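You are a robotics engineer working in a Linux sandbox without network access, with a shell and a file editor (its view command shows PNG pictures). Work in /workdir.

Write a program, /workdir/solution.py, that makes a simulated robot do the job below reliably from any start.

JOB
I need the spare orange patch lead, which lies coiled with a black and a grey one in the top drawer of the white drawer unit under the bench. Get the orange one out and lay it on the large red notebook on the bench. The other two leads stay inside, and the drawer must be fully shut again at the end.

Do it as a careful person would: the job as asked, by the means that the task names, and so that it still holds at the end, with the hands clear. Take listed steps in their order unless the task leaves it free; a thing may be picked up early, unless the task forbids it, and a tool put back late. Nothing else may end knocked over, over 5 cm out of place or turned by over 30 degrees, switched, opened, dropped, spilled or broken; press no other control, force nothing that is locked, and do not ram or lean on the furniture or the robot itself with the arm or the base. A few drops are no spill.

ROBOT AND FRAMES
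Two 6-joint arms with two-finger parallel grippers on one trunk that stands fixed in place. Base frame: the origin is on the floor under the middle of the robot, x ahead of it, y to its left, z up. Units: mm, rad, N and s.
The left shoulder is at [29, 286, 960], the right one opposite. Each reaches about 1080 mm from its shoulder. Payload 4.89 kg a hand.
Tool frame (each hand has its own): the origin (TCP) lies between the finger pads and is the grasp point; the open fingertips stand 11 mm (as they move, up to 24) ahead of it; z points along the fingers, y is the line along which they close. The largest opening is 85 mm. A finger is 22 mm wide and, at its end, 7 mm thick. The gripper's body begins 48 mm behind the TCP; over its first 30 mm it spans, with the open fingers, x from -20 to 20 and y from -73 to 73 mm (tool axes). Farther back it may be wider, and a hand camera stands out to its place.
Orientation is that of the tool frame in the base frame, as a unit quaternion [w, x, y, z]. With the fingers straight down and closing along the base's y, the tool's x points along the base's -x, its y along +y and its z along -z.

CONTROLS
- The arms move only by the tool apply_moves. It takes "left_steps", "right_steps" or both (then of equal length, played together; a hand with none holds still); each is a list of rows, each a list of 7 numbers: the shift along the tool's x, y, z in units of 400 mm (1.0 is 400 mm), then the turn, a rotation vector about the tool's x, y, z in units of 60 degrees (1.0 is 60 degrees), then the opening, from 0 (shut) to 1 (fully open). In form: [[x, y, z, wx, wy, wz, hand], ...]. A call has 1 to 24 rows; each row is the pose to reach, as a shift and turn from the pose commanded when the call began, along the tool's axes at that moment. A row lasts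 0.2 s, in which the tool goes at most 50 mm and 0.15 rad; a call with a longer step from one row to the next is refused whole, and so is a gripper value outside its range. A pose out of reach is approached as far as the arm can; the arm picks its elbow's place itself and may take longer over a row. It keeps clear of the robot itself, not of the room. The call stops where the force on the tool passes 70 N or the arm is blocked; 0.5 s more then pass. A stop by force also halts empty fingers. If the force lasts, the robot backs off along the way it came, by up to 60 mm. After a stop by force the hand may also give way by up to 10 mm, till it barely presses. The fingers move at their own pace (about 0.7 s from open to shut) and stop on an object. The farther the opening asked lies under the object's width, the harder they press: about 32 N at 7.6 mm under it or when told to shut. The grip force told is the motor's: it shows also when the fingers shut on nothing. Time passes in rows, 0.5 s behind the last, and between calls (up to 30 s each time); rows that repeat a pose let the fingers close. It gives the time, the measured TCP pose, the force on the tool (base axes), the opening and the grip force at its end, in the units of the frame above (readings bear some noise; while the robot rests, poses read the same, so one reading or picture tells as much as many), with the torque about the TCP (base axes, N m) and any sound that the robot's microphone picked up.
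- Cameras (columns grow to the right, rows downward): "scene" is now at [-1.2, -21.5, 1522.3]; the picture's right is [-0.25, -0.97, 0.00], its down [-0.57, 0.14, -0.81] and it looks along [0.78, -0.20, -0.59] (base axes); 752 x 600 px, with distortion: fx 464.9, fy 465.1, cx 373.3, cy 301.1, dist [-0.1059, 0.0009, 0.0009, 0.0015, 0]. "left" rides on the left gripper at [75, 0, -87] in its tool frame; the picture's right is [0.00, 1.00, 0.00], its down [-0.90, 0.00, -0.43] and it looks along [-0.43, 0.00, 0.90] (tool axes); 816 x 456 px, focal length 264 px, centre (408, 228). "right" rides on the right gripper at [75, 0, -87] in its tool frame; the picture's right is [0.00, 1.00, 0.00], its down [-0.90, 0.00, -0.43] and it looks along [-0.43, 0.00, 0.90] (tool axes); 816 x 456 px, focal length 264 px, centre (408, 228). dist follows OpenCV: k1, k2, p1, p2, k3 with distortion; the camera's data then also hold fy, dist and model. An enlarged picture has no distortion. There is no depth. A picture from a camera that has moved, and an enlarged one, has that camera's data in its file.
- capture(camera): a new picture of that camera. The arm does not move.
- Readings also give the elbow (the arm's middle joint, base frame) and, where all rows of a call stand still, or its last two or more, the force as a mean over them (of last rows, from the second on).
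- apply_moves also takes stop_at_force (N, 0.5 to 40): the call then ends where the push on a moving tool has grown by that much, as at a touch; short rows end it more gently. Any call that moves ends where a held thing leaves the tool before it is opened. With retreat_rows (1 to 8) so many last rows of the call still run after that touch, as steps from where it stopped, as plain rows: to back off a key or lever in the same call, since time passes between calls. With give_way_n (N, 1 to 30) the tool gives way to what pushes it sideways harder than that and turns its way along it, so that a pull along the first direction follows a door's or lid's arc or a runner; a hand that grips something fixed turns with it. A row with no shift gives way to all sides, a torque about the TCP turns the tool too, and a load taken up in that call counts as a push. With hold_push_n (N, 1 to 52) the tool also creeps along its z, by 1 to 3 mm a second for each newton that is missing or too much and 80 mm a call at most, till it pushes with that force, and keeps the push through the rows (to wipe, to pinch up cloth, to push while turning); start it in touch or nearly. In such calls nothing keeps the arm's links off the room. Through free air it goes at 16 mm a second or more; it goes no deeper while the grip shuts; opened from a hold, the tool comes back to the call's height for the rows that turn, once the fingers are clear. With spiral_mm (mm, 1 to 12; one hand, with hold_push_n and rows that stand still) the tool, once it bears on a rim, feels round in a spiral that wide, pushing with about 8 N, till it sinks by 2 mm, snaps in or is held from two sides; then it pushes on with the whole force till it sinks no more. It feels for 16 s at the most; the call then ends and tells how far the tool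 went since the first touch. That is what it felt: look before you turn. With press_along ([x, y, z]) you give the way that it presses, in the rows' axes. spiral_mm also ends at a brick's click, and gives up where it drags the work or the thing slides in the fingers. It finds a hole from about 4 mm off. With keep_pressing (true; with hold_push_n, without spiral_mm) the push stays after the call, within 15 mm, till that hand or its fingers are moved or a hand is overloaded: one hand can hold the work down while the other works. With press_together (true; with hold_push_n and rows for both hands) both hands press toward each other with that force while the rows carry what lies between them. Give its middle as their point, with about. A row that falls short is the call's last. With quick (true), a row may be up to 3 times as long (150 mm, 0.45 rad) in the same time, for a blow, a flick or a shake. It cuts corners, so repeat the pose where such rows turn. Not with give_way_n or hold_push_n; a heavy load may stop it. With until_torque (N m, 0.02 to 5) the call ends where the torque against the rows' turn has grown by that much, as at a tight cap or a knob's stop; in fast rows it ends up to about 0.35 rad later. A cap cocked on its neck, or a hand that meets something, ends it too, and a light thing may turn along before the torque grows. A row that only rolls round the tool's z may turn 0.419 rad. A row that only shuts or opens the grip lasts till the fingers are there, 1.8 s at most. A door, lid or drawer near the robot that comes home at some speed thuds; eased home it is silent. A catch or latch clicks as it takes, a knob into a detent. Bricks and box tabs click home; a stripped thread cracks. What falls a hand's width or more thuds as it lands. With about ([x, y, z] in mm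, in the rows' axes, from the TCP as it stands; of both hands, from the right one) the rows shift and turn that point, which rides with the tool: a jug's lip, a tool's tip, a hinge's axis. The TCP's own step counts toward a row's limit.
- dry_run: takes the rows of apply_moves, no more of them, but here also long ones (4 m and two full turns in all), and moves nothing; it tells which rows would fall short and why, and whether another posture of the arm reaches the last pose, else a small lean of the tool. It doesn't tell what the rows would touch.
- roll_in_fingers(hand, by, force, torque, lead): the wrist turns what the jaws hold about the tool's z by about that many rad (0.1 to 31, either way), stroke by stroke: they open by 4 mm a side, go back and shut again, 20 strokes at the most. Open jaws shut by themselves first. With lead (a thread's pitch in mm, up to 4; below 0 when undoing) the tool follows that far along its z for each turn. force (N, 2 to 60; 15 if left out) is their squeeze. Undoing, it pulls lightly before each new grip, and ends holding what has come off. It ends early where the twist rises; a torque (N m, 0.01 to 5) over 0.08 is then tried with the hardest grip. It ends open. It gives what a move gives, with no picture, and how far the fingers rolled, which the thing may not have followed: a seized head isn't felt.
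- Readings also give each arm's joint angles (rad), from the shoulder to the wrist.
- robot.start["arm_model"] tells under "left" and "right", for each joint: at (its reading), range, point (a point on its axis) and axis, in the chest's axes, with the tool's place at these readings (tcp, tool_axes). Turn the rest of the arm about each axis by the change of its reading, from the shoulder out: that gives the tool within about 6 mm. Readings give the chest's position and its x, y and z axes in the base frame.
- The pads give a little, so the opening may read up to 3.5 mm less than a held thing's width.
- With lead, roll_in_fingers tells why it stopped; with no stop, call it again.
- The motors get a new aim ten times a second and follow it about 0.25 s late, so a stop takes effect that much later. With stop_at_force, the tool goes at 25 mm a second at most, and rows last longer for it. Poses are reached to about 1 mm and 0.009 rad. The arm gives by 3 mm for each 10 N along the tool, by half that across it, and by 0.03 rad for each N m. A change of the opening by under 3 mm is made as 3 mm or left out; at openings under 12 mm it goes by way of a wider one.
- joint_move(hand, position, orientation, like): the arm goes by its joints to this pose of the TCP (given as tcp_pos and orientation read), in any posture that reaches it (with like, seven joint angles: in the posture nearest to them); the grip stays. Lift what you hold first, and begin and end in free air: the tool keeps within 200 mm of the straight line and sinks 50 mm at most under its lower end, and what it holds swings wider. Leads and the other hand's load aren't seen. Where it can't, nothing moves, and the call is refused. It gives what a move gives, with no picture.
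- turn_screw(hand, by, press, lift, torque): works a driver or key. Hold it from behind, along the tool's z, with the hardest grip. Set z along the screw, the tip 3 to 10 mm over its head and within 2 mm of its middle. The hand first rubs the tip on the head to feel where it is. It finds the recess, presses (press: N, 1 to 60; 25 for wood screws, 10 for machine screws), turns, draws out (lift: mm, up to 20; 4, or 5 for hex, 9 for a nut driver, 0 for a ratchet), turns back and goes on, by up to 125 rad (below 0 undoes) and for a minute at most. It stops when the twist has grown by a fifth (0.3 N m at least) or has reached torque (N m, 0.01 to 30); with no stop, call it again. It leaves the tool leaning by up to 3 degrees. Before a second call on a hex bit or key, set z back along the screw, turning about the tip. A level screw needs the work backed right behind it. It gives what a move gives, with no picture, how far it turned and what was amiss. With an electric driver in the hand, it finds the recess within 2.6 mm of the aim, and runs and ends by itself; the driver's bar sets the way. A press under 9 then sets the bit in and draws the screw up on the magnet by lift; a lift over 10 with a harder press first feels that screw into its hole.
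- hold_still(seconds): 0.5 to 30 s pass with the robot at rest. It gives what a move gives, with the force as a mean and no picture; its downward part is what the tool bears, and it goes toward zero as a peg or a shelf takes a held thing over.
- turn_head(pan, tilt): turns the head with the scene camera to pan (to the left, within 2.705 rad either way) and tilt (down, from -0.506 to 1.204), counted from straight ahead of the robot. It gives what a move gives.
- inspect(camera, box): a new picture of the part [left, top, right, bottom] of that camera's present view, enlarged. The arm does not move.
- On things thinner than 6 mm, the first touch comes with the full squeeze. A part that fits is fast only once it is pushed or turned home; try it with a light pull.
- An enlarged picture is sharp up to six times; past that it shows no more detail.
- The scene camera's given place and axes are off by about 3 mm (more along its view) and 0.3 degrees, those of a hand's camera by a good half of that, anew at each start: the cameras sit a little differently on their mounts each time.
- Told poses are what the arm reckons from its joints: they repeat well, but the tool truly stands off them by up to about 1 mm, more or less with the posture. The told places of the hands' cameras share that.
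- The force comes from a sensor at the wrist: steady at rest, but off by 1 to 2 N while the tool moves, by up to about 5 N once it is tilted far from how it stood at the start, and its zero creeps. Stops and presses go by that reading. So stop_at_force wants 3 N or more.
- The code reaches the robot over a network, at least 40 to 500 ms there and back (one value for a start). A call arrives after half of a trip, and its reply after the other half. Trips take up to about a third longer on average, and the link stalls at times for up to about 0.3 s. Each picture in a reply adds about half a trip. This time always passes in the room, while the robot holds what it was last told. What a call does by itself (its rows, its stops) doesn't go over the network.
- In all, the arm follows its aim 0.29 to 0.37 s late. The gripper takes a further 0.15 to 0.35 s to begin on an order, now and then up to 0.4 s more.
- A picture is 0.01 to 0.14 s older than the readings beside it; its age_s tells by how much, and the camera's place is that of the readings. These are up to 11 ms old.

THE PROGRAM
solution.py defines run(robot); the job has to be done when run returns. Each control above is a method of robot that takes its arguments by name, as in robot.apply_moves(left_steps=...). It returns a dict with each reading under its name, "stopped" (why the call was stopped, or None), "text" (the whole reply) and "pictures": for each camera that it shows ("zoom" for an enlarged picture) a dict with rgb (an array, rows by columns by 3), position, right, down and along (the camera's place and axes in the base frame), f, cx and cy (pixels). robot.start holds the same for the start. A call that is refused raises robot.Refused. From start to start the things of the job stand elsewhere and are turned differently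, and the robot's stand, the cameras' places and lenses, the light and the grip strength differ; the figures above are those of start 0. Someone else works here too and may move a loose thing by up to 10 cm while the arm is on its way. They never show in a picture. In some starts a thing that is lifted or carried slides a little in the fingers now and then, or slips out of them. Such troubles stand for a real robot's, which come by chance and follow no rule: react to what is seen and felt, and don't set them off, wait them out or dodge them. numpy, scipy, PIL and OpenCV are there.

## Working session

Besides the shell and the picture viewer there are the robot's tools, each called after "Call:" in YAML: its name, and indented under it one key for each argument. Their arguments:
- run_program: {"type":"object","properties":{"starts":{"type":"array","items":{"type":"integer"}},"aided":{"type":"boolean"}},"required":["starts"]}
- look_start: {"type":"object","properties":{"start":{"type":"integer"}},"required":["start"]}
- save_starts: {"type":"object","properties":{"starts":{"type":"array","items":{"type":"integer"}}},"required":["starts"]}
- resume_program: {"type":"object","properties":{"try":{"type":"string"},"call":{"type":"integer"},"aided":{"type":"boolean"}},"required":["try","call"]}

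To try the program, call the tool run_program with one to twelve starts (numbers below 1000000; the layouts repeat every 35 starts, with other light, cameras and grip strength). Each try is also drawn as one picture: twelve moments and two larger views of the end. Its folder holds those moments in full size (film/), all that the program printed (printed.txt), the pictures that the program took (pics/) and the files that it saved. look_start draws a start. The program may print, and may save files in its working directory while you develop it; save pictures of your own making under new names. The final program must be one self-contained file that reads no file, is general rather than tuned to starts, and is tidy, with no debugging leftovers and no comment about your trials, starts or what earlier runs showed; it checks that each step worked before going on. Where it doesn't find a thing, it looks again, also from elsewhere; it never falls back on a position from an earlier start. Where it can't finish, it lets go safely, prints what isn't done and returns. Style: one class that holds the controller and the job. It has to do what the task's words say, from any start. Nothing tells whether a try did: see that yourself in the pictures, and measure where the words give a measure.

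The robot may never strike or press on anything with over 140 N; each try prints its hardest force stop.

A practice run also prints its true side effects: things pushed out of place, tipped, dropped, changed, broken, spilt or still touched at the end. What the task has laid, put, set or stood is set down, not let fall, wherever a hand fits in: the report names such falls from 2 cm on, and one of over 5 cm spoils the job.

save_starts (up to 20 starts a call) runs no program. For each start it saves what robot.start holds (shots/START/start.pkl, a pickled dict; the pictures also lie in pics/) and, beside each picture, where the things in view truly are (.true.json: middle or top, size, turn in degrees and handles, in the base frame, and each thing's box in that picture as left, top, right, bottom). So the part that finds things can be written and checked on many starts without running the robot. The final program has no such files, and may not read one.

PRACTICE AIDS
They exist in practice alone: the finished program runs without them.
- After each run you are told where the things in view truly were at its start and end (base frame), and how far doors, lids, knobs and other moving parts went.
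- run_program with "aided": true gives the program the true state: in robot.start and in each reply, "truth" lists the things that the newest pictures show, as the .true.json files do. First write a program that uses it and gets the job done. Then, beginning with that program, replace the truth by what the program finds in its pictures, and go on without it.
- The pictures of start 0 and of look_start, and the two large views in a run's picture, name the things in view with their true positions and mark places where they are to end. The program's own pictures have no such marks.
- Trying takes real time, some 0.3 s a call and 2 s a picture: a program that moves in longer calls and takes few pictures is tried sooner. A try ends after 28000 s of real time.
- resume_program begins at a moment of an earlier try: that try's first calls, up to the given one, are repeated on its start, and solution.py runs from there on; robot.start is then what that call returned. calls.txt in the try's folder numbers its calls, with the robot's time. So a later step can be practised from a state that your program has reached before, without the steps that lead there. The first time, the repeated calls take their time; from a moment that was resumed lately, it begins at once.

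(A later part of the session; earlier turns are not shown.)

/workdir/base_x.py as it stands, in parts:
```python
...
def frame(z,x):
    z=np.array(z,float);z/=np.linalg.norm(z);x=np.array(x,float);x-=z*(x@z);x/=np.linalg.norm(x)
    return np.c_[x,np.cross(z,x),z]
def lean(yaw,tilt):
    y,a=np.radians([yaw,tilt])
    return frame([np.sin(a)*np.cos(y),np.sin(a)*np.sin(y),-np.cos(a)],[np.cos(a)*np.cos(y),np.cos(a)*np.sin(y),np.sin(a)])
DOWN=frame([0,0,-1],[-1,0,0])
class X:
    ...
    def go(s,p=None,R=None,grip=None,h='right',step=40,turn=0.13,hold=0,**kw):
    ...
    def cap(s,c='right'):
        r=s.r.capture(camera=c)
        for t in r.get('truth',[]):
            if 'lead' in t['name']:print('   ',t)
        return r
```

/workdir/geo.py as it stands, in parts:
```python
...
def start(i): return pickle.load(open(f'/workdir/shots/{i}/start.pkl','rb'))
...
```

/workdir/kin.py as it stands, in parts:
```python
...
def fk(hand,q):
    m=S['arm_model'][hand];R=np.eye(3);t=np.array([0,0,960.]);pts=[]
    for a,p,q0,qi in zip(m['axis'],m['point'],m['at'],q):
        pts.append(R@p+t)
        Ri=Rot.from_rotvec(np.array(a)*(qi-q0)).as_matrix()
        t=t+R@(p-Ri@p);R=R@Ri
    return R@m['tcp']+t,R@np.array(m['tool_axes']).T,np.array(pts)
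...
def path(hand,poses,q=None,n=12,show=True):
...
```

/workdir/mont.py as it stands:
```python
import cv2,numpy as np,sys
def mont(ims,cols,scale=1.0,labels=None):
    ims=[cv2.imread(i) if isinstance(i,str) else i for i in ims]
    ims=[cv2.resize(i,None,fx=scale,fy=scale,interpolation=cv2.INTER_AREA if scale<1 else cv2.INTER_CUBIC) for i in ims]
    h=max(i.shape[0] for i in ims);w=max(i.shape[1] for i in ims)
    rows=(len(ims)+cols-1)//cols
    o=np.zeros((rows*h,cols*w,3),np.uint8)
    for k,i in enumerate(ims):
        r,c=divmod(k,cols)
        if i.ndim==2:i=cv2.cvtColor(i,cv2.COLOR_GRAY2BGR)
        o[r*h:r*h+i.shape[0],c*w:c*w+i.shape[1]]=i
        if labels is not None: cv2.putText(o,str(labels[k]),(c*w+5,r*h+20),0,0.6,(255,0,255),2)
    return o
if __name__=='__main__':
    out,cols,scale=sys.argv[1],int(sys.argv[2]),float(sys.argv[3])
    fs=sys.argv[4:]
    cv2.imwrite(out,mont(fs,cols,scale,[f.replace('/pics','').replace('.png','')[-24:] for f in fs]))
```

Call:
resume_program:
  try: "002_start0"
  call: 26
  aided: true

```text
start 0: the program ran to its end; ended at 101 s after 34 calls; force stops 0; side effects: drawers drawer3 was changed; picture: runs/003_start0/film.png
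truly, at the start (base frame, mm): notebook middle [959.0, -189.0, 766.0], turned 128.0 degrees; top pedestal drawer middle [1106.0, -70.0, 503.0], slid to 0.0 (shut 0.0, open 455.0)
truly, at the end (base frame, mm): coiled patch lead middle [795.0, -172.0, 499.0], turned -83.0 degrees; notebook middle [959.0, -189.0, 766.0], turned 128.0 degrees; top pedestal drawer middle [717.0, -70.0, 503.0], slid to 388.5 (shut 0.0, open 455.0); coiled patch lead middle [708.0, -2.0, 499.0], turned -90.0 degrees; coiled patch lead middle [939.0, -11.0, 499.0], turned 10.0 degrees
truly, parts that move: top pedestal drawer slides from 0 (shut) to 455 (open) mm: 0 at the start, 0 to 400 on the way, 388.5 at the end; middle pedestal drawer slides from 0 (shut) to 455 (open) mm: 0 at the start, 0 to 0 on the way, 0 at the end; ink pad lid turns from 0 (shut) to 115 (open) degrees: -0 at the start, -0 to -0 on the way, -0 at the end
uch as was asked; the commanded pose now lies on the row's line, as far along as the tool got ['hardest press of base, trunk or arm so far: 79 N', 'stops so far: 2', "stopped in row 6 (right hand): the force on the tool changed by as much as was asked; the commanded pose now lies on the row's line, as far along as the tool got"]
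go right [ 722.3 -171.   523.4] -> 95.6 [-0.1 -0.1 -0.2] [0. 0. 0.] F [0.1, 0.4, 0.7] T [-0.02, 0.01, 0.01] o 29.9 0.1 None ['hardest press of base, trunk or arm so far: 79 N', 'stops so far: 2']
    {'name': 'coiled patch lead', 'centre': [794.0, -172.0, 499.0], 'size': [119.0, 118.0, 18.0], 'yaw': -82.0, 'tilt': 0, 'foot_top_z': [490.0, 508.0]}
    {'name': 'coiled patch lead', 'centre': [708.0, -2.0, 499.0], 'size': [119.0, 115.0, 18.0], 'yaw': -90.0, 'tilt': 0, 'foot_top_z': [490.0, 508.0]}
    {'name': 'coiled patch lead', 'centre': [939.0, -11.0, 499.0], 'size': [122.0, 119.0, 18.0], 'yaw': 10.0, 'tilt': 0, 'foot_top_z': [490.0, 508.0]}
go right [ 722.3 -171.   523.4] -> 98.0 [1.4 0.  6.7] [  3. -15.  -1.] F [0.2, 0.5, 1.5] T [-0.04, 0.03, -0.01] o 0.0 25.7 stopped in row 3 (right hand): the held thing left the tool; the commanded pose is now the measured one ['hardest press of base, trunk or arm so far: 79 N', 'stops so far: 2', 'stopped in row 3 (right hand): the held thing left the tool; the commanded pose is now the measured one']
    {'name': 'coiled patch lead', 'centre': [795.0, -172.0, 499.0], 'size': [119.0, 118.0, 18.0], 'yaw': -83.0, 'tilt': 0, 'foot_top_z': [490.0, 508.0]}
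    {'name': 'coiled patch lead', 'centre': [708.0, -2.0, 499.0], 'size': [119.0, 115.0, 18.0], 'yaw': -90.0, 'tilt': 0, 'foot_top_z': [490.0, 508.0]}
    {'name': 'coiled patch lead', 'centre': [939.0, -11.0, 499.0], 'size': [122.0, 119.0, 18.0], 'yaw': 10.0, 'tilt': 0, 'foot_top_z': [490.0, 508.0]}
go right [ 723.7 -171.   580.1] -> 101.0 [ 0.2 -0.1  0. ] [-0.  3.  0.] F [0.2, 0.6, 0.3] T [-0.03, -0.02, -0.01] o 0.0 25.9 None ['hardest press of base, trunk or arm so far: 79 N', 'stops so far: 2']
    {'name': 'coiled patch lead', 'centre': [795.0, -172.0, 499.0], 'size': [119.0, 118.0, 18.0], 'yaw': -83.0, 'tilt': 0, 'foot_top_z': [490.0, 508.0]}
    {'name': 'coiled patch lead', 'centre': [708.0, -2.0, 499.0], 'size': [119.0, 115.0, 18.0], 'yaw': -90.0, 'tilt': 0, 'foot_top_z': [490.0, 508.0]}
    {'name': 'coiled patch lead', 'centre': [939.0, -11.0, 499.0], 'size': [122.0, 119.0, 18.0], 'yaw': 10.0, 'tilt': 0, 'foot_top_z': [490.0, 508.0]}
```

```bash
cd /workdir; grep -v -E "119.0, 115|122.0, 119" runs/003_start0/printed.txt | cut -c1-260; ls runs/003_start0/pics; python3 mont.py tmp/a.jpg 3 0.75 $(ls runs/003_start0/pics/*.png | grep -v 000_)
```

```text
go right [ 600. -150.  700.] -> 46.0 [0.5 0.1 0.6] [ 2.  1. -7.] F [0.1, 0.2, 1.0] T [0.01, 0.03, 0.02] o 85.3 0.0 None []
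go right [ 706.25 -103.82  593.11] -> 49.6 [ 0.95 -0.28  0.39] [ 2.  3. -2.] F [0.3, 0.6, 0.5] T [0.0, 0.0, 0.01] o 38.2 0.2 None []
    {'name': 'coiled patch lead', 'centre': [782.0, -171.0, 499.0], 'size': [119.0, 118.0, 18.0], 'yaw': -82.0, 'tilt': 0, 'foot_top_z': [490.0, 508.0]}
go right [ 761.95 -113.65  536.54] -> 51.9 [ 0.55 -0.45  0.56] [ 4. -0. -4.] F [0.2, 0.4, 0.5] T [0.0, 0.01, 0.02] o 38.2 0.1 None []
    {'name': 'coiled patch lead', 'centre': [782.0, -171.0, 499.0], 'size': [119.0, 118.0, 18.0], 'yaw': -82.0, 'tilt': 0, 'foot_top_z': [490.0, 508.0]}
go right [ 782.85 -117.33  515.33] -> 55.0 [-1.75  0.53 26.67] [ 5. -7. -5.] F [0.1, 0.9, -0.1] T [-0.04, -0.08, -0.03] o 38.2 0.1 stopped in row 7 (right hand): the arm was blocked (forearm on something outside); the commanded pose is now the measured one ['t
go right [ 782.3  -117.16  518.23] -> 59.5 [ 3.5  -0.14 13.87] [  6. -12.  -7.] F [0.1, 0.6, 0.7] T [0.01, -0.01, 0.0] o 38.2 0.1 stopped in row 19 (right hand): the arm was blocked (forearm on something outside); the commanded pose is now the measured one ['t
go right [ 785.8 -117.3  535.1] -> 61.0 [-0.9 -0.2 -1.8] [0. 0. 0.] F [0.1, 0.6, -0.2] T [0.0, -0.08, 0.0] o 38.2 0.1 None ['the right forearm leant on something, up to 16 N', 'hardest press of base, trunk or arm so far: 79 N', 'stops so far: 2']
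    {'name': 'coiled patch lead', 'centre': [794.0, -171.0, 499.0], 'size': [119.0, 118.0, 18.0], 'yaw': -82.0, 'tilt': 0, 'foot_top_z': [490.0, 508.0]}
go right [ 785.8 -117.3  535.1] -> 63.5 [-0.8 -0.1 -1.3] [0. 0. 0.] F [0.1, 0.4, -0.1] T [0.0, -0.07, 0.01] o 0.0 23.8 None ['hardest press of base, trunk or arm so far: 79 N', 'stops so far: 2']
    {'name': 'coiled patch lead', 'centre': [794.0, -172.0, 499.0], 'size': [119.0, 118.0, 18.0], 'yaw': -82.0, 'tilt': 0, 'foot_top_z': [490.0, 508.0]}
go right [ 785.8 -117.3  575.1] -> 66.1 [-0.4 -0.3 -1.4] [0. 0. 0.] F [0.4, 0.8, -0.4] T [-0.03, -0.07, -0.03] o 0.0 24.0 None ['hardest press of base, trunk or arm so far: 79 N', 'stops so far: 2']
    {'name': 'coiled patch lead', 'centre': [794.0, -172.0, 499.0], 'size': [119.0, 118.0, 18.0], 'yaw': -82.0, 'tilt': 0, 'foot_top_z': [490.0, 508.0]}
go right [680. -60. 620.] -> 68.7 [-0.2 -0.5 -1.3] [0. 0. 0.] F [0.6, 0.7, 0.2] T [0.0, -0.01, -0.02] o 0.0 24.0 None ['hardest press of base, trunk or arm so far: 79 N', 'stops so far: 2']
go right [680. -60. 840.] -> 72.1 [ 0.  -0.1 -0.9] [0. 0. 0.] F [0.3, 0.7, 0.1] T [-0.02, -0.04, -0.03] o 0.0 23.9 None ['hardest press of base, trunk or arm so far: 79 N', 'stops so far: 2']
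    {'name': 'coiled patch lead', 'centre': [794.0, -172.0, 499.0], 'size': [119.0, 118.0, 18.0], 'yaw': -82.0, 'tilt': 0, 'foot_top_z': [490.0, 508.0]}
    {'name': 'coiled patch lead', 'centre': [794.0, -172.0, 499.0], 'size': [119.0, 118.0, 18.0], 'yaw': -82.0, 'tilt': 0, 'foot_top_z': [490.0, 508.0]}
go right [680. -60. 620.] -> 75.8 [-0.2  0.  -1.2] [-2.  0. -1.] F [0.4, 0.6, 0.9] T [0.0, 0.06, 0.0] o 0.0 24.1 None ['hardest press of base, trunk or arm so far: 79 N', 'stops so far: 2']
go right [ 782.85 -117.33  540.33] -> 78.2 [-0.25  0.13 -1.23] [-2.  3. -1.] F [0.2, 1.0, 0.5] T [-0.04, -0.01, -0.04] o 0.0 24.2 None ['hardest press of base, trunk or arm so far: 79 N', 'stops so far: 2']
go right [ 782.85 -117.33  507.33] -> 80.1 [-0.05  0.13 25.97] [-2.  0. -1.] F [0.9, 0.7, 1.4] T [-0.01, 0.07, -0.02] o 0.0 24.1 stopped in row 6 (right hand): the force on the tool changed by as much as was asked; the commanded pose now lies on the row's line
    {'name': 'coiled patch lead', 'centre': [794.0, -172.0, 499.0], 'size': [119.0, 118.0, 18.0], 'yaw': -82.0, 'tilt': 0, 'foot_top_z': [490.0, 508.0]}
go right [ 782.8 -117.2  533.3] -> 83.0 [0. 0. 0.] [ 2. -0.  1.] F [0.6, 0.8, 0.6] T [-0.02, 0.04, -0.03] o 38.2 0.1 None ['hardest press of base, trunk or arm so far: 79 N', 'stops so far: 2']
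go right [ 741.06 -109.96  557.76] -> 84.3 [-0.26 -0.54 -0.36] [1. 5. 6.] F [0.9, 0.7, 0.4] T [0.0, 0.07, -0.03] o 38.2 0.0 None ['hardest press of base, trunk or arm so far: 79 N', 'stops so far: 2']
    {'name': 'coiled patch lead', 'centre': [794.0, -172.0, 499.0], 'size': [119.0, 118.0, 18.0], 'yaw': -82.0, 'tilt': 0, 'foot_top_z': [490.0, 508.0]}
go right [ 672.   -171.    597.73] -> 87.8 [ 0.4  -0.3   0.87] [3. 0. 1.] F [0.5, 0.5, 0.5] T [-0.03, 0.03, -0.01] o 29.9 0.0 None ['hardest press of base, trunk or arm so far: 79 N', 'stops so far: 2']
go right [ 722.   -171.    523.12] -> 92.3 [0.3  0.1  0.18] [1. 2. 2.] F [-0.1, 0.3, 0.7] T [-0.01, -0.02, 0.02] o 29.9 0.1 None ['hardest press of base, trunk or arm so far: 79 N', 'stops so far: 2']
go right [ 722.   -171.    506.12] -> 94.1 [ 0.3   0.   15.28] [1. 2. 2.] F [0.3, 0.5, 1.7] T [-0.01, 0.02, 0.03] o 29.9 0.1 stopped in row 6 (right hand): the force on the tool changed by as much as was asked; the commanded pose now lies on the row's line, as
go right [ 722.3 -171.   523.4] -> 95.6 [-0.1 -0.1 -0.2] [0. 0. 0.] F [0.1, 0.4, 0.7] T [-0.02, 0.01, 0.01] o 29.9 0.1 None ['hardest press of base, trunk or arm so far: 79 N', 'stops so far: 2']
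    {'name': 'coiled patch lead', 'centre': [794.0, -172.0, 499.0], 'size': [119.0, 118.0, 18.0], 'yaw': -82.0, 'tilt': 0, 'foot_top_z': [490.0, 508.0]}
go right [ 722.3 -171.   523.4] -> 98.0 [1.4 0.  6.7] [  3. -15.  -1.] F [0.2, 0.5, 1.5] T [-0.04, 0.03, -0.01] o 0.0 25.7 stopped in row 3 (right hand): the held thing left the tool; the commanded pose is now the measured one ['hardest press of base, trunk or
    {'name': 'coiled patch lead', 'centre': [795.0, -172.0, 499.0], 'size': [119.0, 118.0, 18.0], 'yaw': -83.0, 'tilt': 0, 'foot_top_z': [490.0, 508.0]}
go right [ 723.7 -171.   580.1] -> 101.0 [ 0.2 -0.1  0. ] [-0.  3.  0.] F [0.2, 0.6, 0.3] T [-0.03, -0.02, -0.01] o 0.0 25.9 None ['hardest press of base, trunk or arm so far: 79 N', 'stops so far: 2']
    {'name': 'coiled patch lead', 'centre': [795.0, -172.0, 499.0], 'size': [119.0, 118.0, 18.0], 'yaw': -83.0, 'tilt': 0, 'foot_top_z': [490.0, 508.0]}
037_right.json
037_right.png
038_zoom.json
038_zoom.png
041_right.json
041_right.png
046_right.json
046_right.png
048_right.json
048_right.png
051_right.json
051_right.png
055_right.json
055_right.png
056_scene.json
056_scene.png
061_right.json
061_right.png
065_right.json
065_right.png
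071_right.json
071_right.png
074_right.json
074_right.png
076_right.json
076_right.png
```

View /workdir/tmp/a.jpg

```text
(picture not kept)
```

View /workdir/runs/003_start0/film.png

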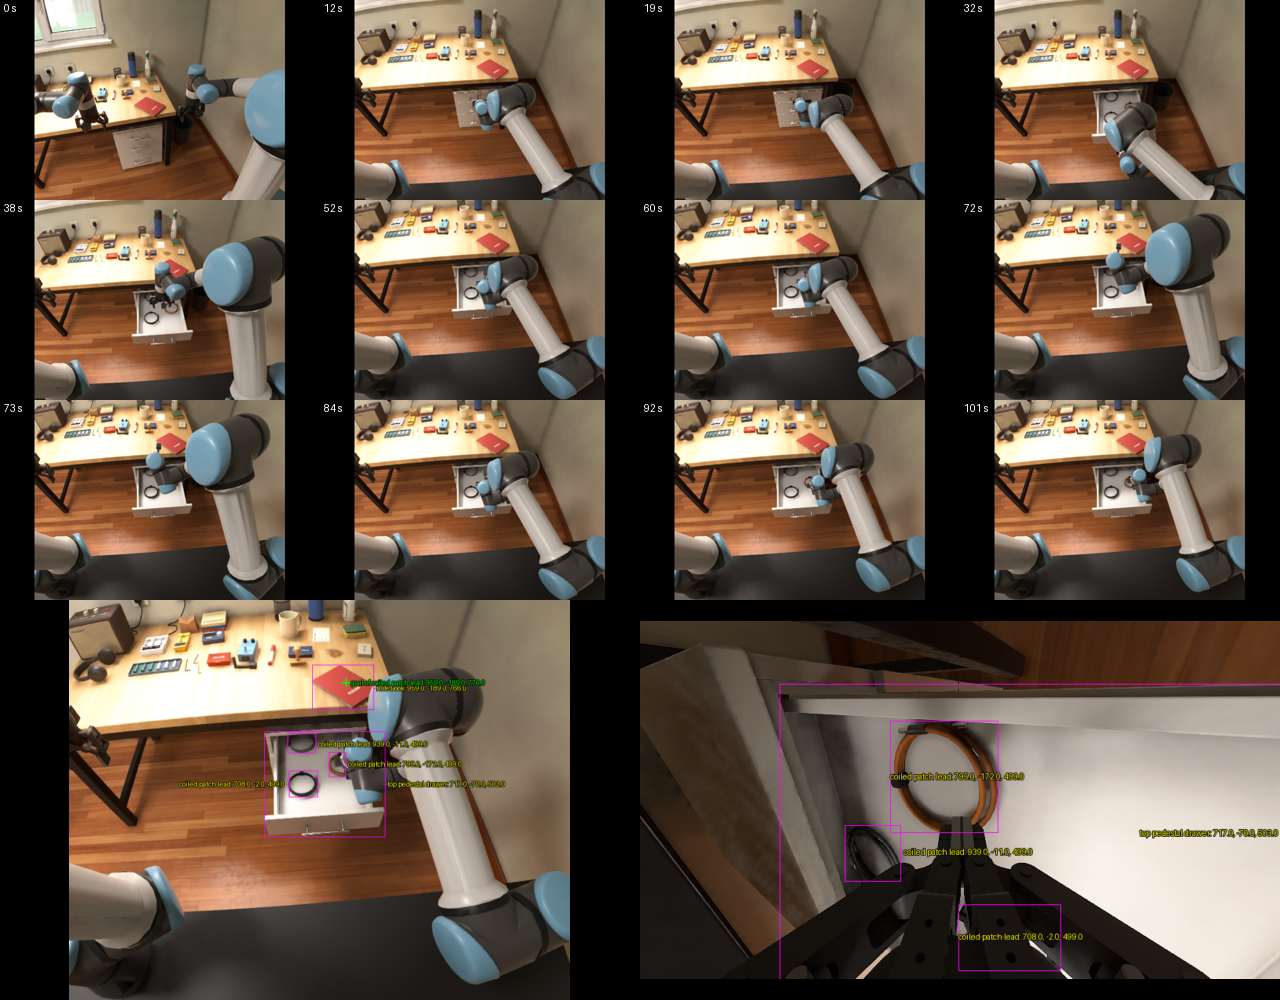

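```bash
cd /workdir; cat base_x.py > solution.py; cat >> solution.py <<'E'
def run(robot):
    x=X(robot)
    C=np.array([782,-171,499.])
    x.go([600,-150,720],frame([.3,0,-1],[0,-1,0]))
    for yaw,tilt in((-10,28),(-50,15),(-90,0)):
        R=lean(yaw,tilt);a=np.radians(tilt)
        G=C-53*R[:,1];G[2]=490+2+23*np.cos(a)+11*np.sin(a);G[:2]-=R[:2,2]*14
        x.go(G-R[:,2]*90,R,grip=.4,hold=2)
        x.cap()
        x.go(G+[0,0,25],R,hold=2)
        x.go(G-[0,0,8],R,step=2,stop_at_force=4)
        x.go(x.cmd['right'][0]+[0,0,2.5],hold=2)
        x.go(grip=0,hold=3)
        x.cap()
        x.go(x.cmd['right'][0]+[0,0,40],step=10,hold=3)
        x.go([680,-60,620],step=20)
        x.go([680,-60,800],step=30,hold=2)
        print(robot.hold_still(seconds=5)['right_ft_force'])
        x.cap()
        x.go([680,-60,620],step=20)
        x.go(G+[0,10,25],step=20)
        x.go(G+[0,10,-8],step=2,stop_at_force=4)
        x.go(grip=.4,hold=3)
        x.go(G-R[:,2]*90,R)
        r=x.cap()
        C=np.array(min([t['centre'] for t in r['truth'] if 'lead' in t['name']],key=lambda c:np.linalg.norm(c-C)))
E
```

```text
(no output)
```

Call:
resume_program:
  try: "002_start0"
  call: 26
  aided: true

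```text
start 0: the program ran to its end; ended at 159 s after 56 calls; force stops 5, the hardest at 70 N; side effects: drawers drawer3 was changed; picture: runs/004_start0/film.png
truly, at the start (base frame, mm): notebook middle [959.0, -189.0, 766.0], turned 128.0 degrees; top pedestal drawer middle [1106.0, -70.0, 503.0], slid to 0.0 (shut 0.0, open 455.0)
truly, at the end (base frame, mm): coiled patch lead middle [779.0, -163.0, 499.0], turned -81.0 degrees; notebook middle [959.0, -189.0, 766.0], turned 128.0 degrees; top pedestal drawer middle [706.0, -70.0, 503.0], slid to 399.9 (shut 0.0, open 455.0); coiled patch lead middle [927.0, -11.0, 499.0], turned 10.0 degrees; coiled patch lead middle [696.0, -2.0, 499.0], turned -90.0 degrees; middle pedestal drawer middle [1102.0, -70.0, 348.0], slid to 0.0 (shut 0.0, open 455.0); rubber stamp middle [1125.0, -15.0, 799.0], turned -87.0 degrees
truly, parts that move: top pedestal drawer slides from 0 (shut) to 455 (open) mm: 0 at the start, 0 to 400 on the way, 399.9 at the end; middle pedestal drawer slides from 0 (shut) to 455 (open) mm: 0 at the start, 0 to 0 on the way, 0 at the end; ink pad lid turns from 0 (shut) to 115 (open) degrees: -0 at the start, -0 to -0 on the way, -0 at the end
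 -2.0, 499.0], 'size': [119.0, 115.0, 18.0], 'yaw': -90.0, 'tilt': 0, 'foot_top_z': [490.0, 508.0]}
    {'name': 'coiled patch lead', 'centre': [927.0, -11.0, 499.0], 'size': [122.0, 119.0, 18.0], 'yaw': 10.0, 'tilt': 0, 'foot_top_z': [490.0, 508.0]}
go right [680. -60. 620.] -> 150.3 [0.7 0.8 1.5] [ 0. 13.  2.] F [0.2, 0.2, 0.6] T [-0.02, 0.03, 0.0] o 0.0 26.1 None ['stops so far: 3, the hardest at 70 N']
go right [ 832. -153.  540.] -> 153.3 [-4.5  3.7  1.8] [-4. 14.  4.] F [0.0, 0.3, 0.2] T [-0.03, -0.01, 0.0] o 0.0 0.2 stopped in row 10 (right hand): the force on the tool passed its limit at 70 N (the readings are from after the stop); the commanded pose is now the measured one ['stops so far: 4, the hardest at 70 N', 'stopped in row 10 (right hand): the force on the tool passed its limit at 70 N (the readings are from after the stop); the commanded pose is now the measured one']
go right [ 832. -153.  507.] -> 155.5 [-2.7  2.8 26.7] [ 6. -8.  1.] F [-0.2, 0.2, 0.2] T [-0.05, 0.02, 0.01] o 0.0 0.0 stopped in row 7 (right hand): the force on the tool changed by as much as was asked; the commanded pose now lies on the row's line, as far along as the tool got ['stops so far: 4, the hardest at 70 N', "stopped in row 7 (right hand): the force on the tool changed by as much as was asked; the commanded pose now lies on the row's line, as far along as the tool got"]
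go right [ 829.3 -150.2  533.7] -> 157.5 [-0.6  0.   0.4] [-1.  8. -0.] F [0.6, 0.1, 0.2] T [0.0, 0.06, 0.01] o 33.8 0.0 None ['stops so far: 4, the hardest at 70 N']
go right [ 832. -163.  605.] -> 158.7 [ -7.6  11.2 -60.7] [-75. -84. 139.] F [0.6, 0.7, 0.2] T [-0.09, 0.07, -0.02] o 33.8 0.0 stopped in row 2 (right hand): the force on the tool passed its limit at 70 N (the readings are from after the stop); the commanded pose is now the measured one ['stops so far: 5, the hardest at 70 N', 'stopped in row 2 (right hand): the force on the tool passed its limit at 70 N (the readings are from after the stop); the commanded pose is now the measured one']
    {'name': 'coiled patch lead', 'centre': [779.0, -163.0, 499.0], 'size': [119.0, 118.0, 18.0], 'yaw': -81.0, 'tilt': 0, 'foot_top_z': [490.0, 508.0]}
    {'name': 'coiled patch lead', 'centre': [927.0, -11.0, 499.0], 'size': [122.0, 119.0, 18.0], 'yaw': 10.0, 'tilt': 0, 'foot_top_z': [490.0, 508.0]}
    {'name': 'coiled patch lead', 'centre': [696.0, -2.0, 499.0], 'size': [119.0, 115.0, 18.0], 'yaw': -90.0, 'tilt': 0, 'foot_top_z': [490.0, 508.0]}
```

```bash
cd /workdir; D=$(ls -d runs/* | tail -1); grep -v -E "119.0, 115|122.0, 119" $D/printed.txt | cut -c1-170; python3 mont.py tmp/a.jpg 4 0.55 $(ls $D/pics/*.png | grep -v 000_)
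```

```text
go right [ 600. -150.  720.] -> 46.0 [0.3 0.1 0.7] [-0.  3. -7.] F [0.1, 0.1, 0.9] T [0.01, 0.01, 0.01] o 85.3 0.0 None []
go right [ 743.12 -110.33  596.94] -> 49.4 [ 0.68 -0.07  0.56] [ 2.  4. -7.] F [-0.1, 0.4, 0.6] T [-0.02, -0.02, 0.01] o 33.8 0.2 None []
    {'name': 'coiled patch lead', 'centre': [782.0, -171.0, 499.0], 'size': [119.0, 118.0, 18.0], 'yaw': -82.0, 'tilt': 0, 'foot_top_z': [490.0, 508.0]}
go right [ 784.73 -117.66  542.47] -> 51.4 [ 0.07 -0.64  1.03] [ 3.  4. -9.] F [-0.2, 0.5, 0.5] T [-0.02, -0.05, 0.01] o 33.8 0.1 None []
go right [ 784.73 -117.66  509.47] -> 55.3 [ 0.67 -0.44  6.93] [ 3.  4. -9.] F [0.4, 0.7, 1.3] T [-0.04, 0.04, -0.01] o 33.8 0.0 stopped in row 16 (right hand): the force
go right [ 785.4 -118.1  518.9] -> 56.7 [ 0.   0.1 -0.6] [0. 0. 0.] F [0.1, 0.2, 0.4] T [0.02, 0.0, 0.03] o 33.8 0.0 None []
go right [ 785.4 -118.1  518.9] -> 59.0 [-0.1  0.1 -0.6] [ 1. -0.  2.] F [0.0, 0.5, 0.3] T [0.06, 0.0, 0.02] o 17.3 31.7 None []
    {'name': 'coiled patch lead', 'centre': [778.0, -171.0, 500.0], 'size': [119.0, 118.0, 18.0], 'yaw': -86.0, 'tilt': 1, 'foot_top_z': [490.0, 511.0]}
go right [ 785.4 -118.1  558.9] -> 60.8 [-0.1  0.1 -5.6] [-0. -2. -0.] F [0.0, 0.5, 0.0] T [-0.04, -0.04, -0.02] o 0.0 24.5 stopped in row 5 (right hand): the held thing 
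go right [680. -60. 620.] -> 63.0 [ 0.  -0.3  0.1] [0. 0. 0.] F [0.5, 0.3, -0.1] T [0.0, 0.01, 0.01] o 0.0 24.1 None []
go right [680. -60. 800.] -> 65.4 [-0.1 -0.2  0.4] [0. 2. 0.] F [0.4, 0.3, 0.0] T [0.0, 0.01, -0.01] o 0.0 24.1 None []
[0.4, 0.2, 0.0]
    {'name': 'coiled patch lead', 'centre': [778.0, -170.0, 499.0], 'size': [119.0, 118.0, 18.0], 'yaw': -86.0, 'tilt': 0, 'foot_top_z': [490.0, 508.0]}
go right [680. -60. 620.] -> 74.1 [ 0.   0.  -0.2] [0. 2. 0.] F [0.3, 0.6, 0.8] T [-0.04, 0.05, -0.01] o 0.0 24.0 None []
go right [ 784.73 -107.66  542.47] -> 76.3 [ 0.17  0.36 -0.27] [0. 2. 0.] F [0.2, 0.8, 0.2] T [-0.07, -0.01, -0.01] o 0.0 24.3 None []
go right [ 784.73 -107.66  509.47] -> 78.2 [-0.23  0.26 25.53] [0. 2. 0.] F [0.4, 0.5, 1.5] T [-0.03, 0.02, 0.0] o 0.0 24.1 stopped in row 6 (right hand): the force on th
go right [ 784.5 -107.4  535. ] -> 80.9 [0. 0. 0.] [0. 0. 0.] F [0.3, 0.8, 0.6] T [-0.05, 0.04, -0.02] o 33.8 0.1 None []
go right [ 743.12 -110.33  596.94] -> 82.1 [ 0.38 -0.37 -0.74] [ 1. -6.  2.] F [0.6, 0.6, 0.2] T [-0.04, 0.05, -0.01] o 33.8 0.0 None []
    {'name': 'coiled patch lead', 'centre': [778.0, -171.0, 499.0], 'size': [119.0, 118.0, 18.0], 'yaw': -86.0, 'tilt': 0, 'foot_top_z': [490.0, 508.0]}
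go right [ 801.3  -116.31  604.  ] -> 84.9 [-2.1   1.31  0.  ] [-11. -26.  -4.] F [-6.9, 4.0, 0.6] T [-0.52, -0.91, -0.13] o 33.8 0.0 None []
    {'name': 'coiled patch lead', 'centre': [778.0, -171.0, 499.0], 'size': [119.0, 118.0, 18.0], 'yaw': -86.0, 'tilt': 0, 'foot_top_z': [490.0, 508.0]}
go right [ 816.27 -134.16  542.06] -> 86.4 [-11.57  14.76  50.84] [-24. -61. -18.] F [-0.1, 0.2, 0.1] T [0.01, -0.02, 0.0] o 33.8 0.1 stopped in row 3 (right hand): the f
go right [ 811.16 -127.64  546.11] -> 92.0 [-1.26  0.74 -0.41] [5. 3. 4.] F [0.3, 0.4, 0.5] T [-0.02, 0.05, 0.0] o 33.8 0.0 None ['stops so far: 1, the hardest at 70 N']
go right [ 816.27 -134.16  509.06] -> 96.2 [-2.37  2.06  7.14] [0. 1. 4.] F [0.2, 0.4, 0.4] T [-0.03, 0.03, -0.02] o 33.8 0.1 stopped in row 18 (right hand): the force on
go right [ 813.9 -132.1  518.7] -> 97.7 [ 0.2  0.1 -0.5] [0. 0. 0.] F [0.7, 0.1, 0.1] T [0.01, 0.08, -0.01] o 33.8 0.0 None ['stops so far: 1, the hardest at 70 N']
go right [ 813.9 -132.1  518.7] -> 99.9 [ 0.3  0.2 -0.4] [ 2. -1. -2.] F [0.9, 0.4, 0.2] T [0.03, 0.01, -0.02] o 14.4 31.7 None ['stops so far: 1, the hardest at 70 N']
    {'name': 'coiled patch lead', 'centre': [774.0, -169.0, 500.0], 'size': [119.0, 118.0, 18.0], 'yaw': -90.0, 'tilt': 1, 'foot_top_z': [490.0, 511.0]}
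go right [ 813.9 -132.1  558.7] -> 102.5 [ 0.  -0.1 -0.8] [ 2. -1.  0.] F [0.5, 0.3, -1.7] T [-0.01, -0.01, -0.02] o 14.4 31.8 None ['stops so far: 1, the hardest at 70 N
go right [680. -60. 620.] -> 105.1 [ 0.2 -0.8  0.1] [ 2. -1.  0.] F [0.8, 0.7, -1.0] T [-0.03, 0.06, -0.04] o 14.4 31.6 None ['stops so far: 1, the hardest at 70 N']
go right [680. -60. 800.] -> 107.8 [ 0.3 -1.7  0. ] [ 2. -1. -2.] F [0.0, 0.5, -1.1] T [-0.02, -0.06, -0.01] o 14.0 31.7 None ['stops so far: 1, the hardest at 70 N']
[0.2, 0.8, -1.5]
    {'name': 'coiled patch lead', 'centre': [641.0, -99.0, 778.0], 'size': [119.0, 118.0, 18.0], 'yaw': -89.0, 'tilt': 5, 'foot_top_z': [762.0, 795.0]}
go right [680. -60. 620.] -> 116.4 [ 0.3 -0.4 -0.3] [ 2. -1.  0.] F [0.4, 0.0, -0.5] T [0.06, 0.01, 0.0] o 11.9 31.8 None ['stops so far: 1, the hardest at 70 N']
go right [ 816.27 -124.16  542.06] -> 119.0 [-0.17 -0.54 -0.16] [ 2. -1. -2.] F [0.0, 0.5, -0.7] T [-0.02, -0.05, 0.0] o 11.9 31.8 None ['stops so far: 1, the hardest at 
go right [ 816.27 -124.16  509.06] -> 121.7 [ 0.23 -0.24 18.84] [3. 1. 1.] F [0.7, 0.4, 0.0] T [-0.01, 0.04, 0.0] o 11.9 31.8 stopped in row 9 (right hand): the force on 
go right [ 816.5 -124.4  527.9] -> 123.7 [0. 0. 0.] [0. 0. 0.] F [0.7, 0.4, 0.2] T [-0.03, 0.08, 0.0] o 33.8 0.1 None ['stops so far: 1, the hardest at 70 N']
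go right [ 801.3  -116.31  604.  ] -> 124.9 [-3.2   0.21 -9.4 ] [16. 31.  5.] F [-2.3, 3.5, -18.5] T [0.27, 0.6, 0.04] o 33.8 0.1 None ['stops so far: 1, the hardest at 7
    {'name': 'coiled patch lead', 'centre': [779.0, -163.0, 499.0], 'size': [119.0, 118.0, 18.0], 'yaw': -81.0, 'tilt': 0, 'foot_top_z': [490.0, 508.0]}
go right [ 832. -163.  605.] -> 127.3 [-17.1  22.2   1.3] [-108. -111.  204.] F [-7.6, 0.5, 4.2] T [-0.03, -0.88, 0.05] o 33.8 0.1 stopped in row 7 (right hand): the forc
    {'name': 'coiled patch lead', 'centre': [779.0, -163.0, 499.0], 'size': [119.0, 118.0, 18.0], 'yaw': -81.0, 'tilt': 0, 'foot_top_z': [490.0, 508.0]}
go right [ 832. -163.  540.] -> 128.6 [-17.7  22.   61.7] [ -95. -106.  180.] F [-3.0, -1.4, 0.1] T [0.11, -0.19, -0.1] o 33.5 0.0 stopped in row 2 (right hand): the forc
go right [ 822.8  -151.56  556.24] -> 129.9 [-8.8  11.36 45.16] [-38. -49.  82.] F [-3.2, -0.1, 0.4] T [0.03, -0.26, 0.01] o 33.8 0.0 stopped in row 3 (right hand): the f
go right [ 814.  -140.2  603.9] -> 131.3 [-0.3 -0.1 -1. ] [-2.  4.  1.] F [-4.0, 0.2, -1.8] T [-0.01, -0.18, 0.02] o 33.5 0.0 None ['stops so far: 3, the hardest at 70 N'
go right [ 814.  -140.2  603.9] -> 133.6 [0.7 0.5 0.5] [ 0. 13.  2.] F [0.6, 0.2, 0.1] T [-0.02, 0.08, 0.0] o 0.0 25.4 None ['stops so far: 3, the hardest at 70 N']
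    {'name': 'coiled patch lead', 'centre': [779.0, -163.0, 499.0], 'size': [119.0, 118.0, 18.0], 'yaw': -81.0, 'tilt': 0, 'foot_top_z': [490.0, 508.0]}
go right [ 814.  -140.2  643.9] -> 136.3 [-2.2 -0.1 -6.6] [-5. 17.  5.] F [-5.9, 0.4, -12.4] T [-0.14, -0.04, 0.1] o 0.0 25.3 None ['stops so far: 3, the hardest at 70 N'
go right [680. -60. 620.] -> 138.8 [ 1.2 -0.   1.8] [-1. 11. -0.] F [0.8, 0.0, 0.2] T [0.01, 0.1, 0.0] o 0.0 26.0 None ['stops so far: 3, the hardest at 70 N']
go right [680. -60. 800.] -> 141.4 [2.6 0.3 1.1] [ 0. 13.  2.] F [0.4, 0.3, -0.4] T [-0.04, 0.05, -0.02] o 0.0 25.8 None ['stops so far: 3, the hardest at 70 N']
[0.6, 0.1, -0.5]
    {'name': 'coiled patch lead', 'centre': [779.0, -163.0, 499.0], 'size': [119.0, 118.0, 18.0], 'yaw': -81.0, 'tilt': 0, 'foot_top_z': [490.0, 508.0]}
go right [680. -60. 620.] -> 150.3 [0.7 0.8 1.5] [ 0. 13.  2.] F [0.2, 0.2, 0.6] T [-0.02, 0.03, 0.0] o 0.0 26.1 None ['stops so far: 3, the hardest at 70 N']
go right [ 832. -153.  540.] -> 153.3 [-4.5  3.7  1.8] [-4. 14.  4.] F [0.0, 0.3, 0.2] T [-0.03, -0.01, 0.0] o 0.0 0.2 stopped in row 10 (right hand): the force on the to
go right [ 832. -153.  507.] -> 155.5 [-2.7  2.8 26.7] [ 6. -8.  1.] F [-0.2, 0.2, 0.2] T [-0.05, 0.02, 0.01] o 0.0 0.0 stopped in row 7 (right hand): the force on the to
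go right [ 829.3 -150.2  533.7] -> 157.5 [-0.6  0.   0.4] [-1.  8. -0.] F [0.6, 0.1, 0.2] T [0.0, 0.06, 0.01] o 33.8 0.0 None ['stops so far: 4, the hardest at 70 N']
go right [ 832. -163.  605.] -> 158.7 [ -7.6  11.2 -60.7] [-75. -84. 139.] F [0.6, 0.7, 0.2] T [-0.09, 0.07, -0.02] o 33.8 0.0 stopped in row 2 (right hand): the force on
    {'name': 'coiled patch lead', 'centre': [779.0, -163.0, 499.0], 'size': [119.0, 118.0, 18.0], 'yaw': -81.0, 'tilt': 0, 'foot_top_z': [490.0, 508.0]}
```

View /workdir/tmp/a.jpg

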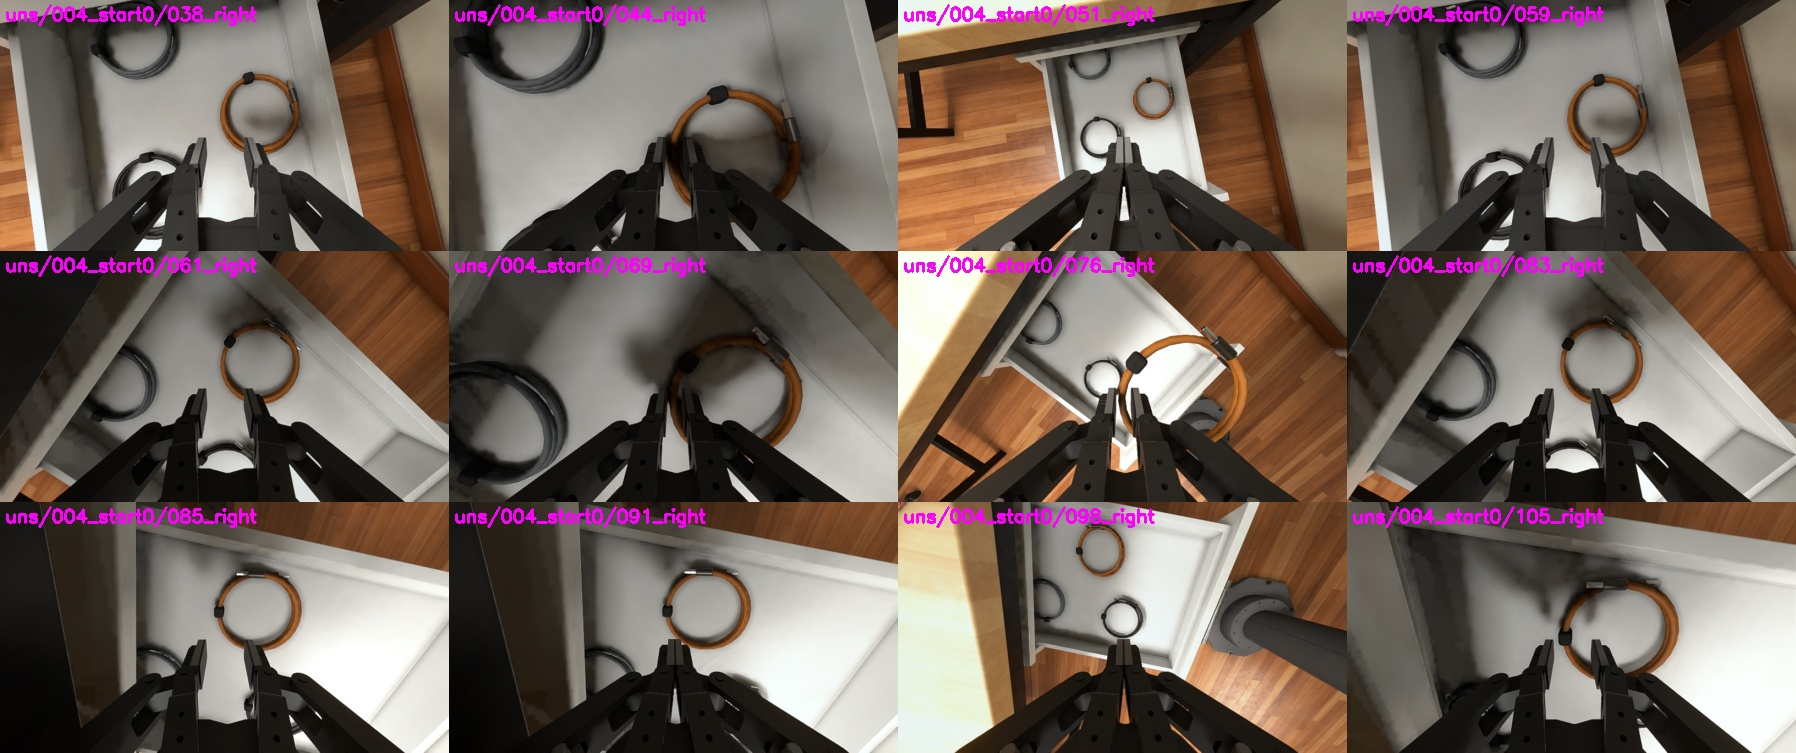

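```bash
cd /workdir; cat > arm_x.py <<'E'
UP=np.array([0,0,1.])
def unit(v): return v/np.linalg.norm(v,axis=-1,keepdims=True)
def arm_of(start,hand):
    m=start['arm_model'][hand];P=np.array(m['point']);n=np.array(m['axis'][1])
    flat=lambda v:np.linalg.norm(v-n*(v@n))
    return dict(side=1 if hand=='right' else -1,base=P[0]+start['chest position'],upper=flat(P[3]-P[1]),fore=flat(P[4]-P[3]),
      offset=(P[5]-P[0])@n,cross=(P[5]-P[4])@n,neck=np.linalg.norm(np.cross(P[5]-P[6],m['axis'][6])),
      tool=abs((m['tcp']-P[5])@m['axis'][6]),range=np.array(m['range'])[[0,1,3,4,5,6]])
def posture(a,p,R):
    z=R[:,2];wc=p-a['tool']*z;d=wc-a['base'];s=a['side']
    th=np.arctan2(d[1],d[0])-np.arcsin(np.clip(a['offset']/np.hypot(d[0],d[1]),-1,1))
    out=np.array([np.cos(th),np.sin(th),0]);n=np.array([-out[1],out[0],0])
    u=unit(np.cross(z,n));w2=wc-a['neck']*u;w1=w2-a['cross']*n
    r,h=(w1-a['base'])@out,(w1-a['base'])[2]
    c=(r*r+h*h-a['upper']**2-a['fore']**2)/(2*a['upper']*a['fore'])
    if abs(c)>1:return None
    q3=np.arccos(c);q2=np.arctan2(r,h)-np.arctan2(a['fore']*np.sin(q3),a['upper']+a['fore']*c)
    q4=q2+q3+np.arctan2(u[2],u@out);q5=np.arccos(s*n@z);q6=s*np.arctan2(np.cross(-u,R[:,0])@z,-u@R[:,0])
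    el=a['base']+a['upper']*(np.sin(q2)*out+np.cos(q2)*UP)
    return np.array([s*th,q2,q3,q4,q5,q6]),el,w1,w2,wc,n*s,u
def spheres(a,p,R,o=35):
    q,el,w1,w2,wc,n,u=posture(a,p,R)
    L=[('fore',el,w1,48,9),('w1',w1-20*n,w2,48,4),('w2',w2-25*u,wc,48,4),('tool',wc-20*R[:,2],p-85*R[:,2],45,8)]
    S=[(k,c,r) for k,A,B,r,m in L for c in np.linspace(A,B,m)]
    for sg in(1,-1):
        S+=[('knuckle',p+R@[0,sg*(o/4+30),-60],24),('link',p+R@[0,sg*(o/2+14),-28],18),('pad',p+R@[0,sg*(o/2+4),0],12)]
    S.append(('cam',p+R@[80,0,-98],32))
    return S
def clearance(a,p,R,boxes,o=35):
    res=[]
    for k,c,r in spheres(a,p,R,o):
        for name,(lo,hi) in boxes.items():
            res.append((round(float(np.linalg.norm(c-np.clip(c,lo,hi))-r),1),k,name))
    return min(res)
def room(H,op):
    x,y,z=H
    return dict(top=([x-24,-400,725],[1600,1200,760]),apron=([x-5,-400,668],[1600,1200,760]),unit=([x+36,y-208,573],[1600,y+208,600]),
      front=([x+36-op,y-208,450],[x+55-op,y+208,572]),sl=([x+36-op,y+160,450],[1600,y+173,560]),sr=([x+36-op,y-173,450],[1600,y-160,560]))
E
cat > tmp/t.py <<'E'
import sys;sys.path.insert(0,'/workdir')
exec(open('base_x.py').read());exec(open('arm_x.py').read())
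import kin
S=kin.S
for h in('left','right'):
    a=arm_of(S,h);print(a)
    print(posture(a,np.array(S[h+'_tcp_pos']),DOWN)[0],S[h+'_joint angles'])
    q=posture(a,np.array([700,-50,600.]),lean(-30,30))[0];print(kin.fk(h,np.insert(q,2,0))[0],np.abs(kin.fk(h,np.insert(q,2,0))[1]-lean(-30,30)).max())
B=room([865,-70,516],400)
print('touch',clearance(a,np.array([785.8,-117.3,533]),lean(-10,45),room([865,-70,516],388.5)))
print('touch',clearance(a,np.array([801.3,-116.3,604]),lean(-50,15),B))
print('free',clearance(a,np.array([813.9,-132,518.7]),lean(-50,15),B))
print('free',clearance(a,np.array([813.9,-132,558.7]),lean(-50,15),B))
print('free',clearance(a,np.array([816.3,-124,542.7]),lean(-50,15),B))
print('touch',clearance(a,np.array([814,-140,603.9]),lean(-85,3),B))
E
python3 tmp/t.py; D=runs/004_start0; python3 -c "
import cv2
from mont import mont
a=cv2.imread('$D/pics/076_right.png')[110:370,370:670]
b=cv2.imread('runs/003_start0/pics/071_right.png')[110:340,220:450]
c=cv2.imread('runs/003_start0/pics/041_right.png')[20:200,110:340]
d=cv2.imread('runs/002_start0/pics/034_zoom.png')[80:310,210:550]
g=lambda i:(255*(i/255.)**.6).astype('uint8')
cv2.imwrite('tmp/a.jpg',mont([a,g(b),g(c),d],2,2.2))"
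```

```text
{'side': -1, 'base': array([ 60., 420., 960.]), 'upper': np.float64(425.0298421597178), 'fore': np.float64(391.9605209540008), 'offset': np.float64(-133.96576), 'cross': np.float64(-126.93642999999996), 'neck': np.float64(100.0473234706661), 'tool': np.float64(242.00866), 'range': array([[-2.97,  2.97],
       [-1.66,  1.95],
       [ 0.03,  2.86],
       [-1.15,  4.76],
       [-2.97,  2.97],
       [-3.05,  3.05]])}
[0.23 0.27 1.72 1.99 1.57 0.23] [0.229, 0.269, 0.0, 1.717, 1.986, 1.571, 0.23]
[699.87 -49.99 599.88] 9.992722362425766e-05
{'side': 1, 'base': array([  60., -420.,  960.]), 'upper': np.float64(424.9859919552832), 'fore': np.float64(392.0169504680917), 'offset': np.float64(133.97804000000002), 'cross': np.float64(126.93596000000001), 'neck': np.float64(99.95975817215442), 'tool': np.float64(242.03187999999997), 'range': array([[-2.97,  2.97],
       [-1.66,  1.95],
       [ 0.03,  2.86],
       [-1.15,  4.76],
       [-2.97,  2.97],
       [-3.05,  3.05]])}
[-0.1   0.11  1.96  2.07  1.57 -0.1 ] [-0.099, 0.108, 0.0, 1.958, 2.068, 1.569, -0.099]
[700.   -49.95 599.98] 8.413206932411654e-05
touch (1.8, 'w2', 'front')
touch (-23.5, 'cam', 'top')
free (4.2, 'cam', 'apron')
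free (-19.3, 'cam', 'apron')
free (-17.7, 'cam', 'apron')
touch (-17.4, 'tool', 'top')
```

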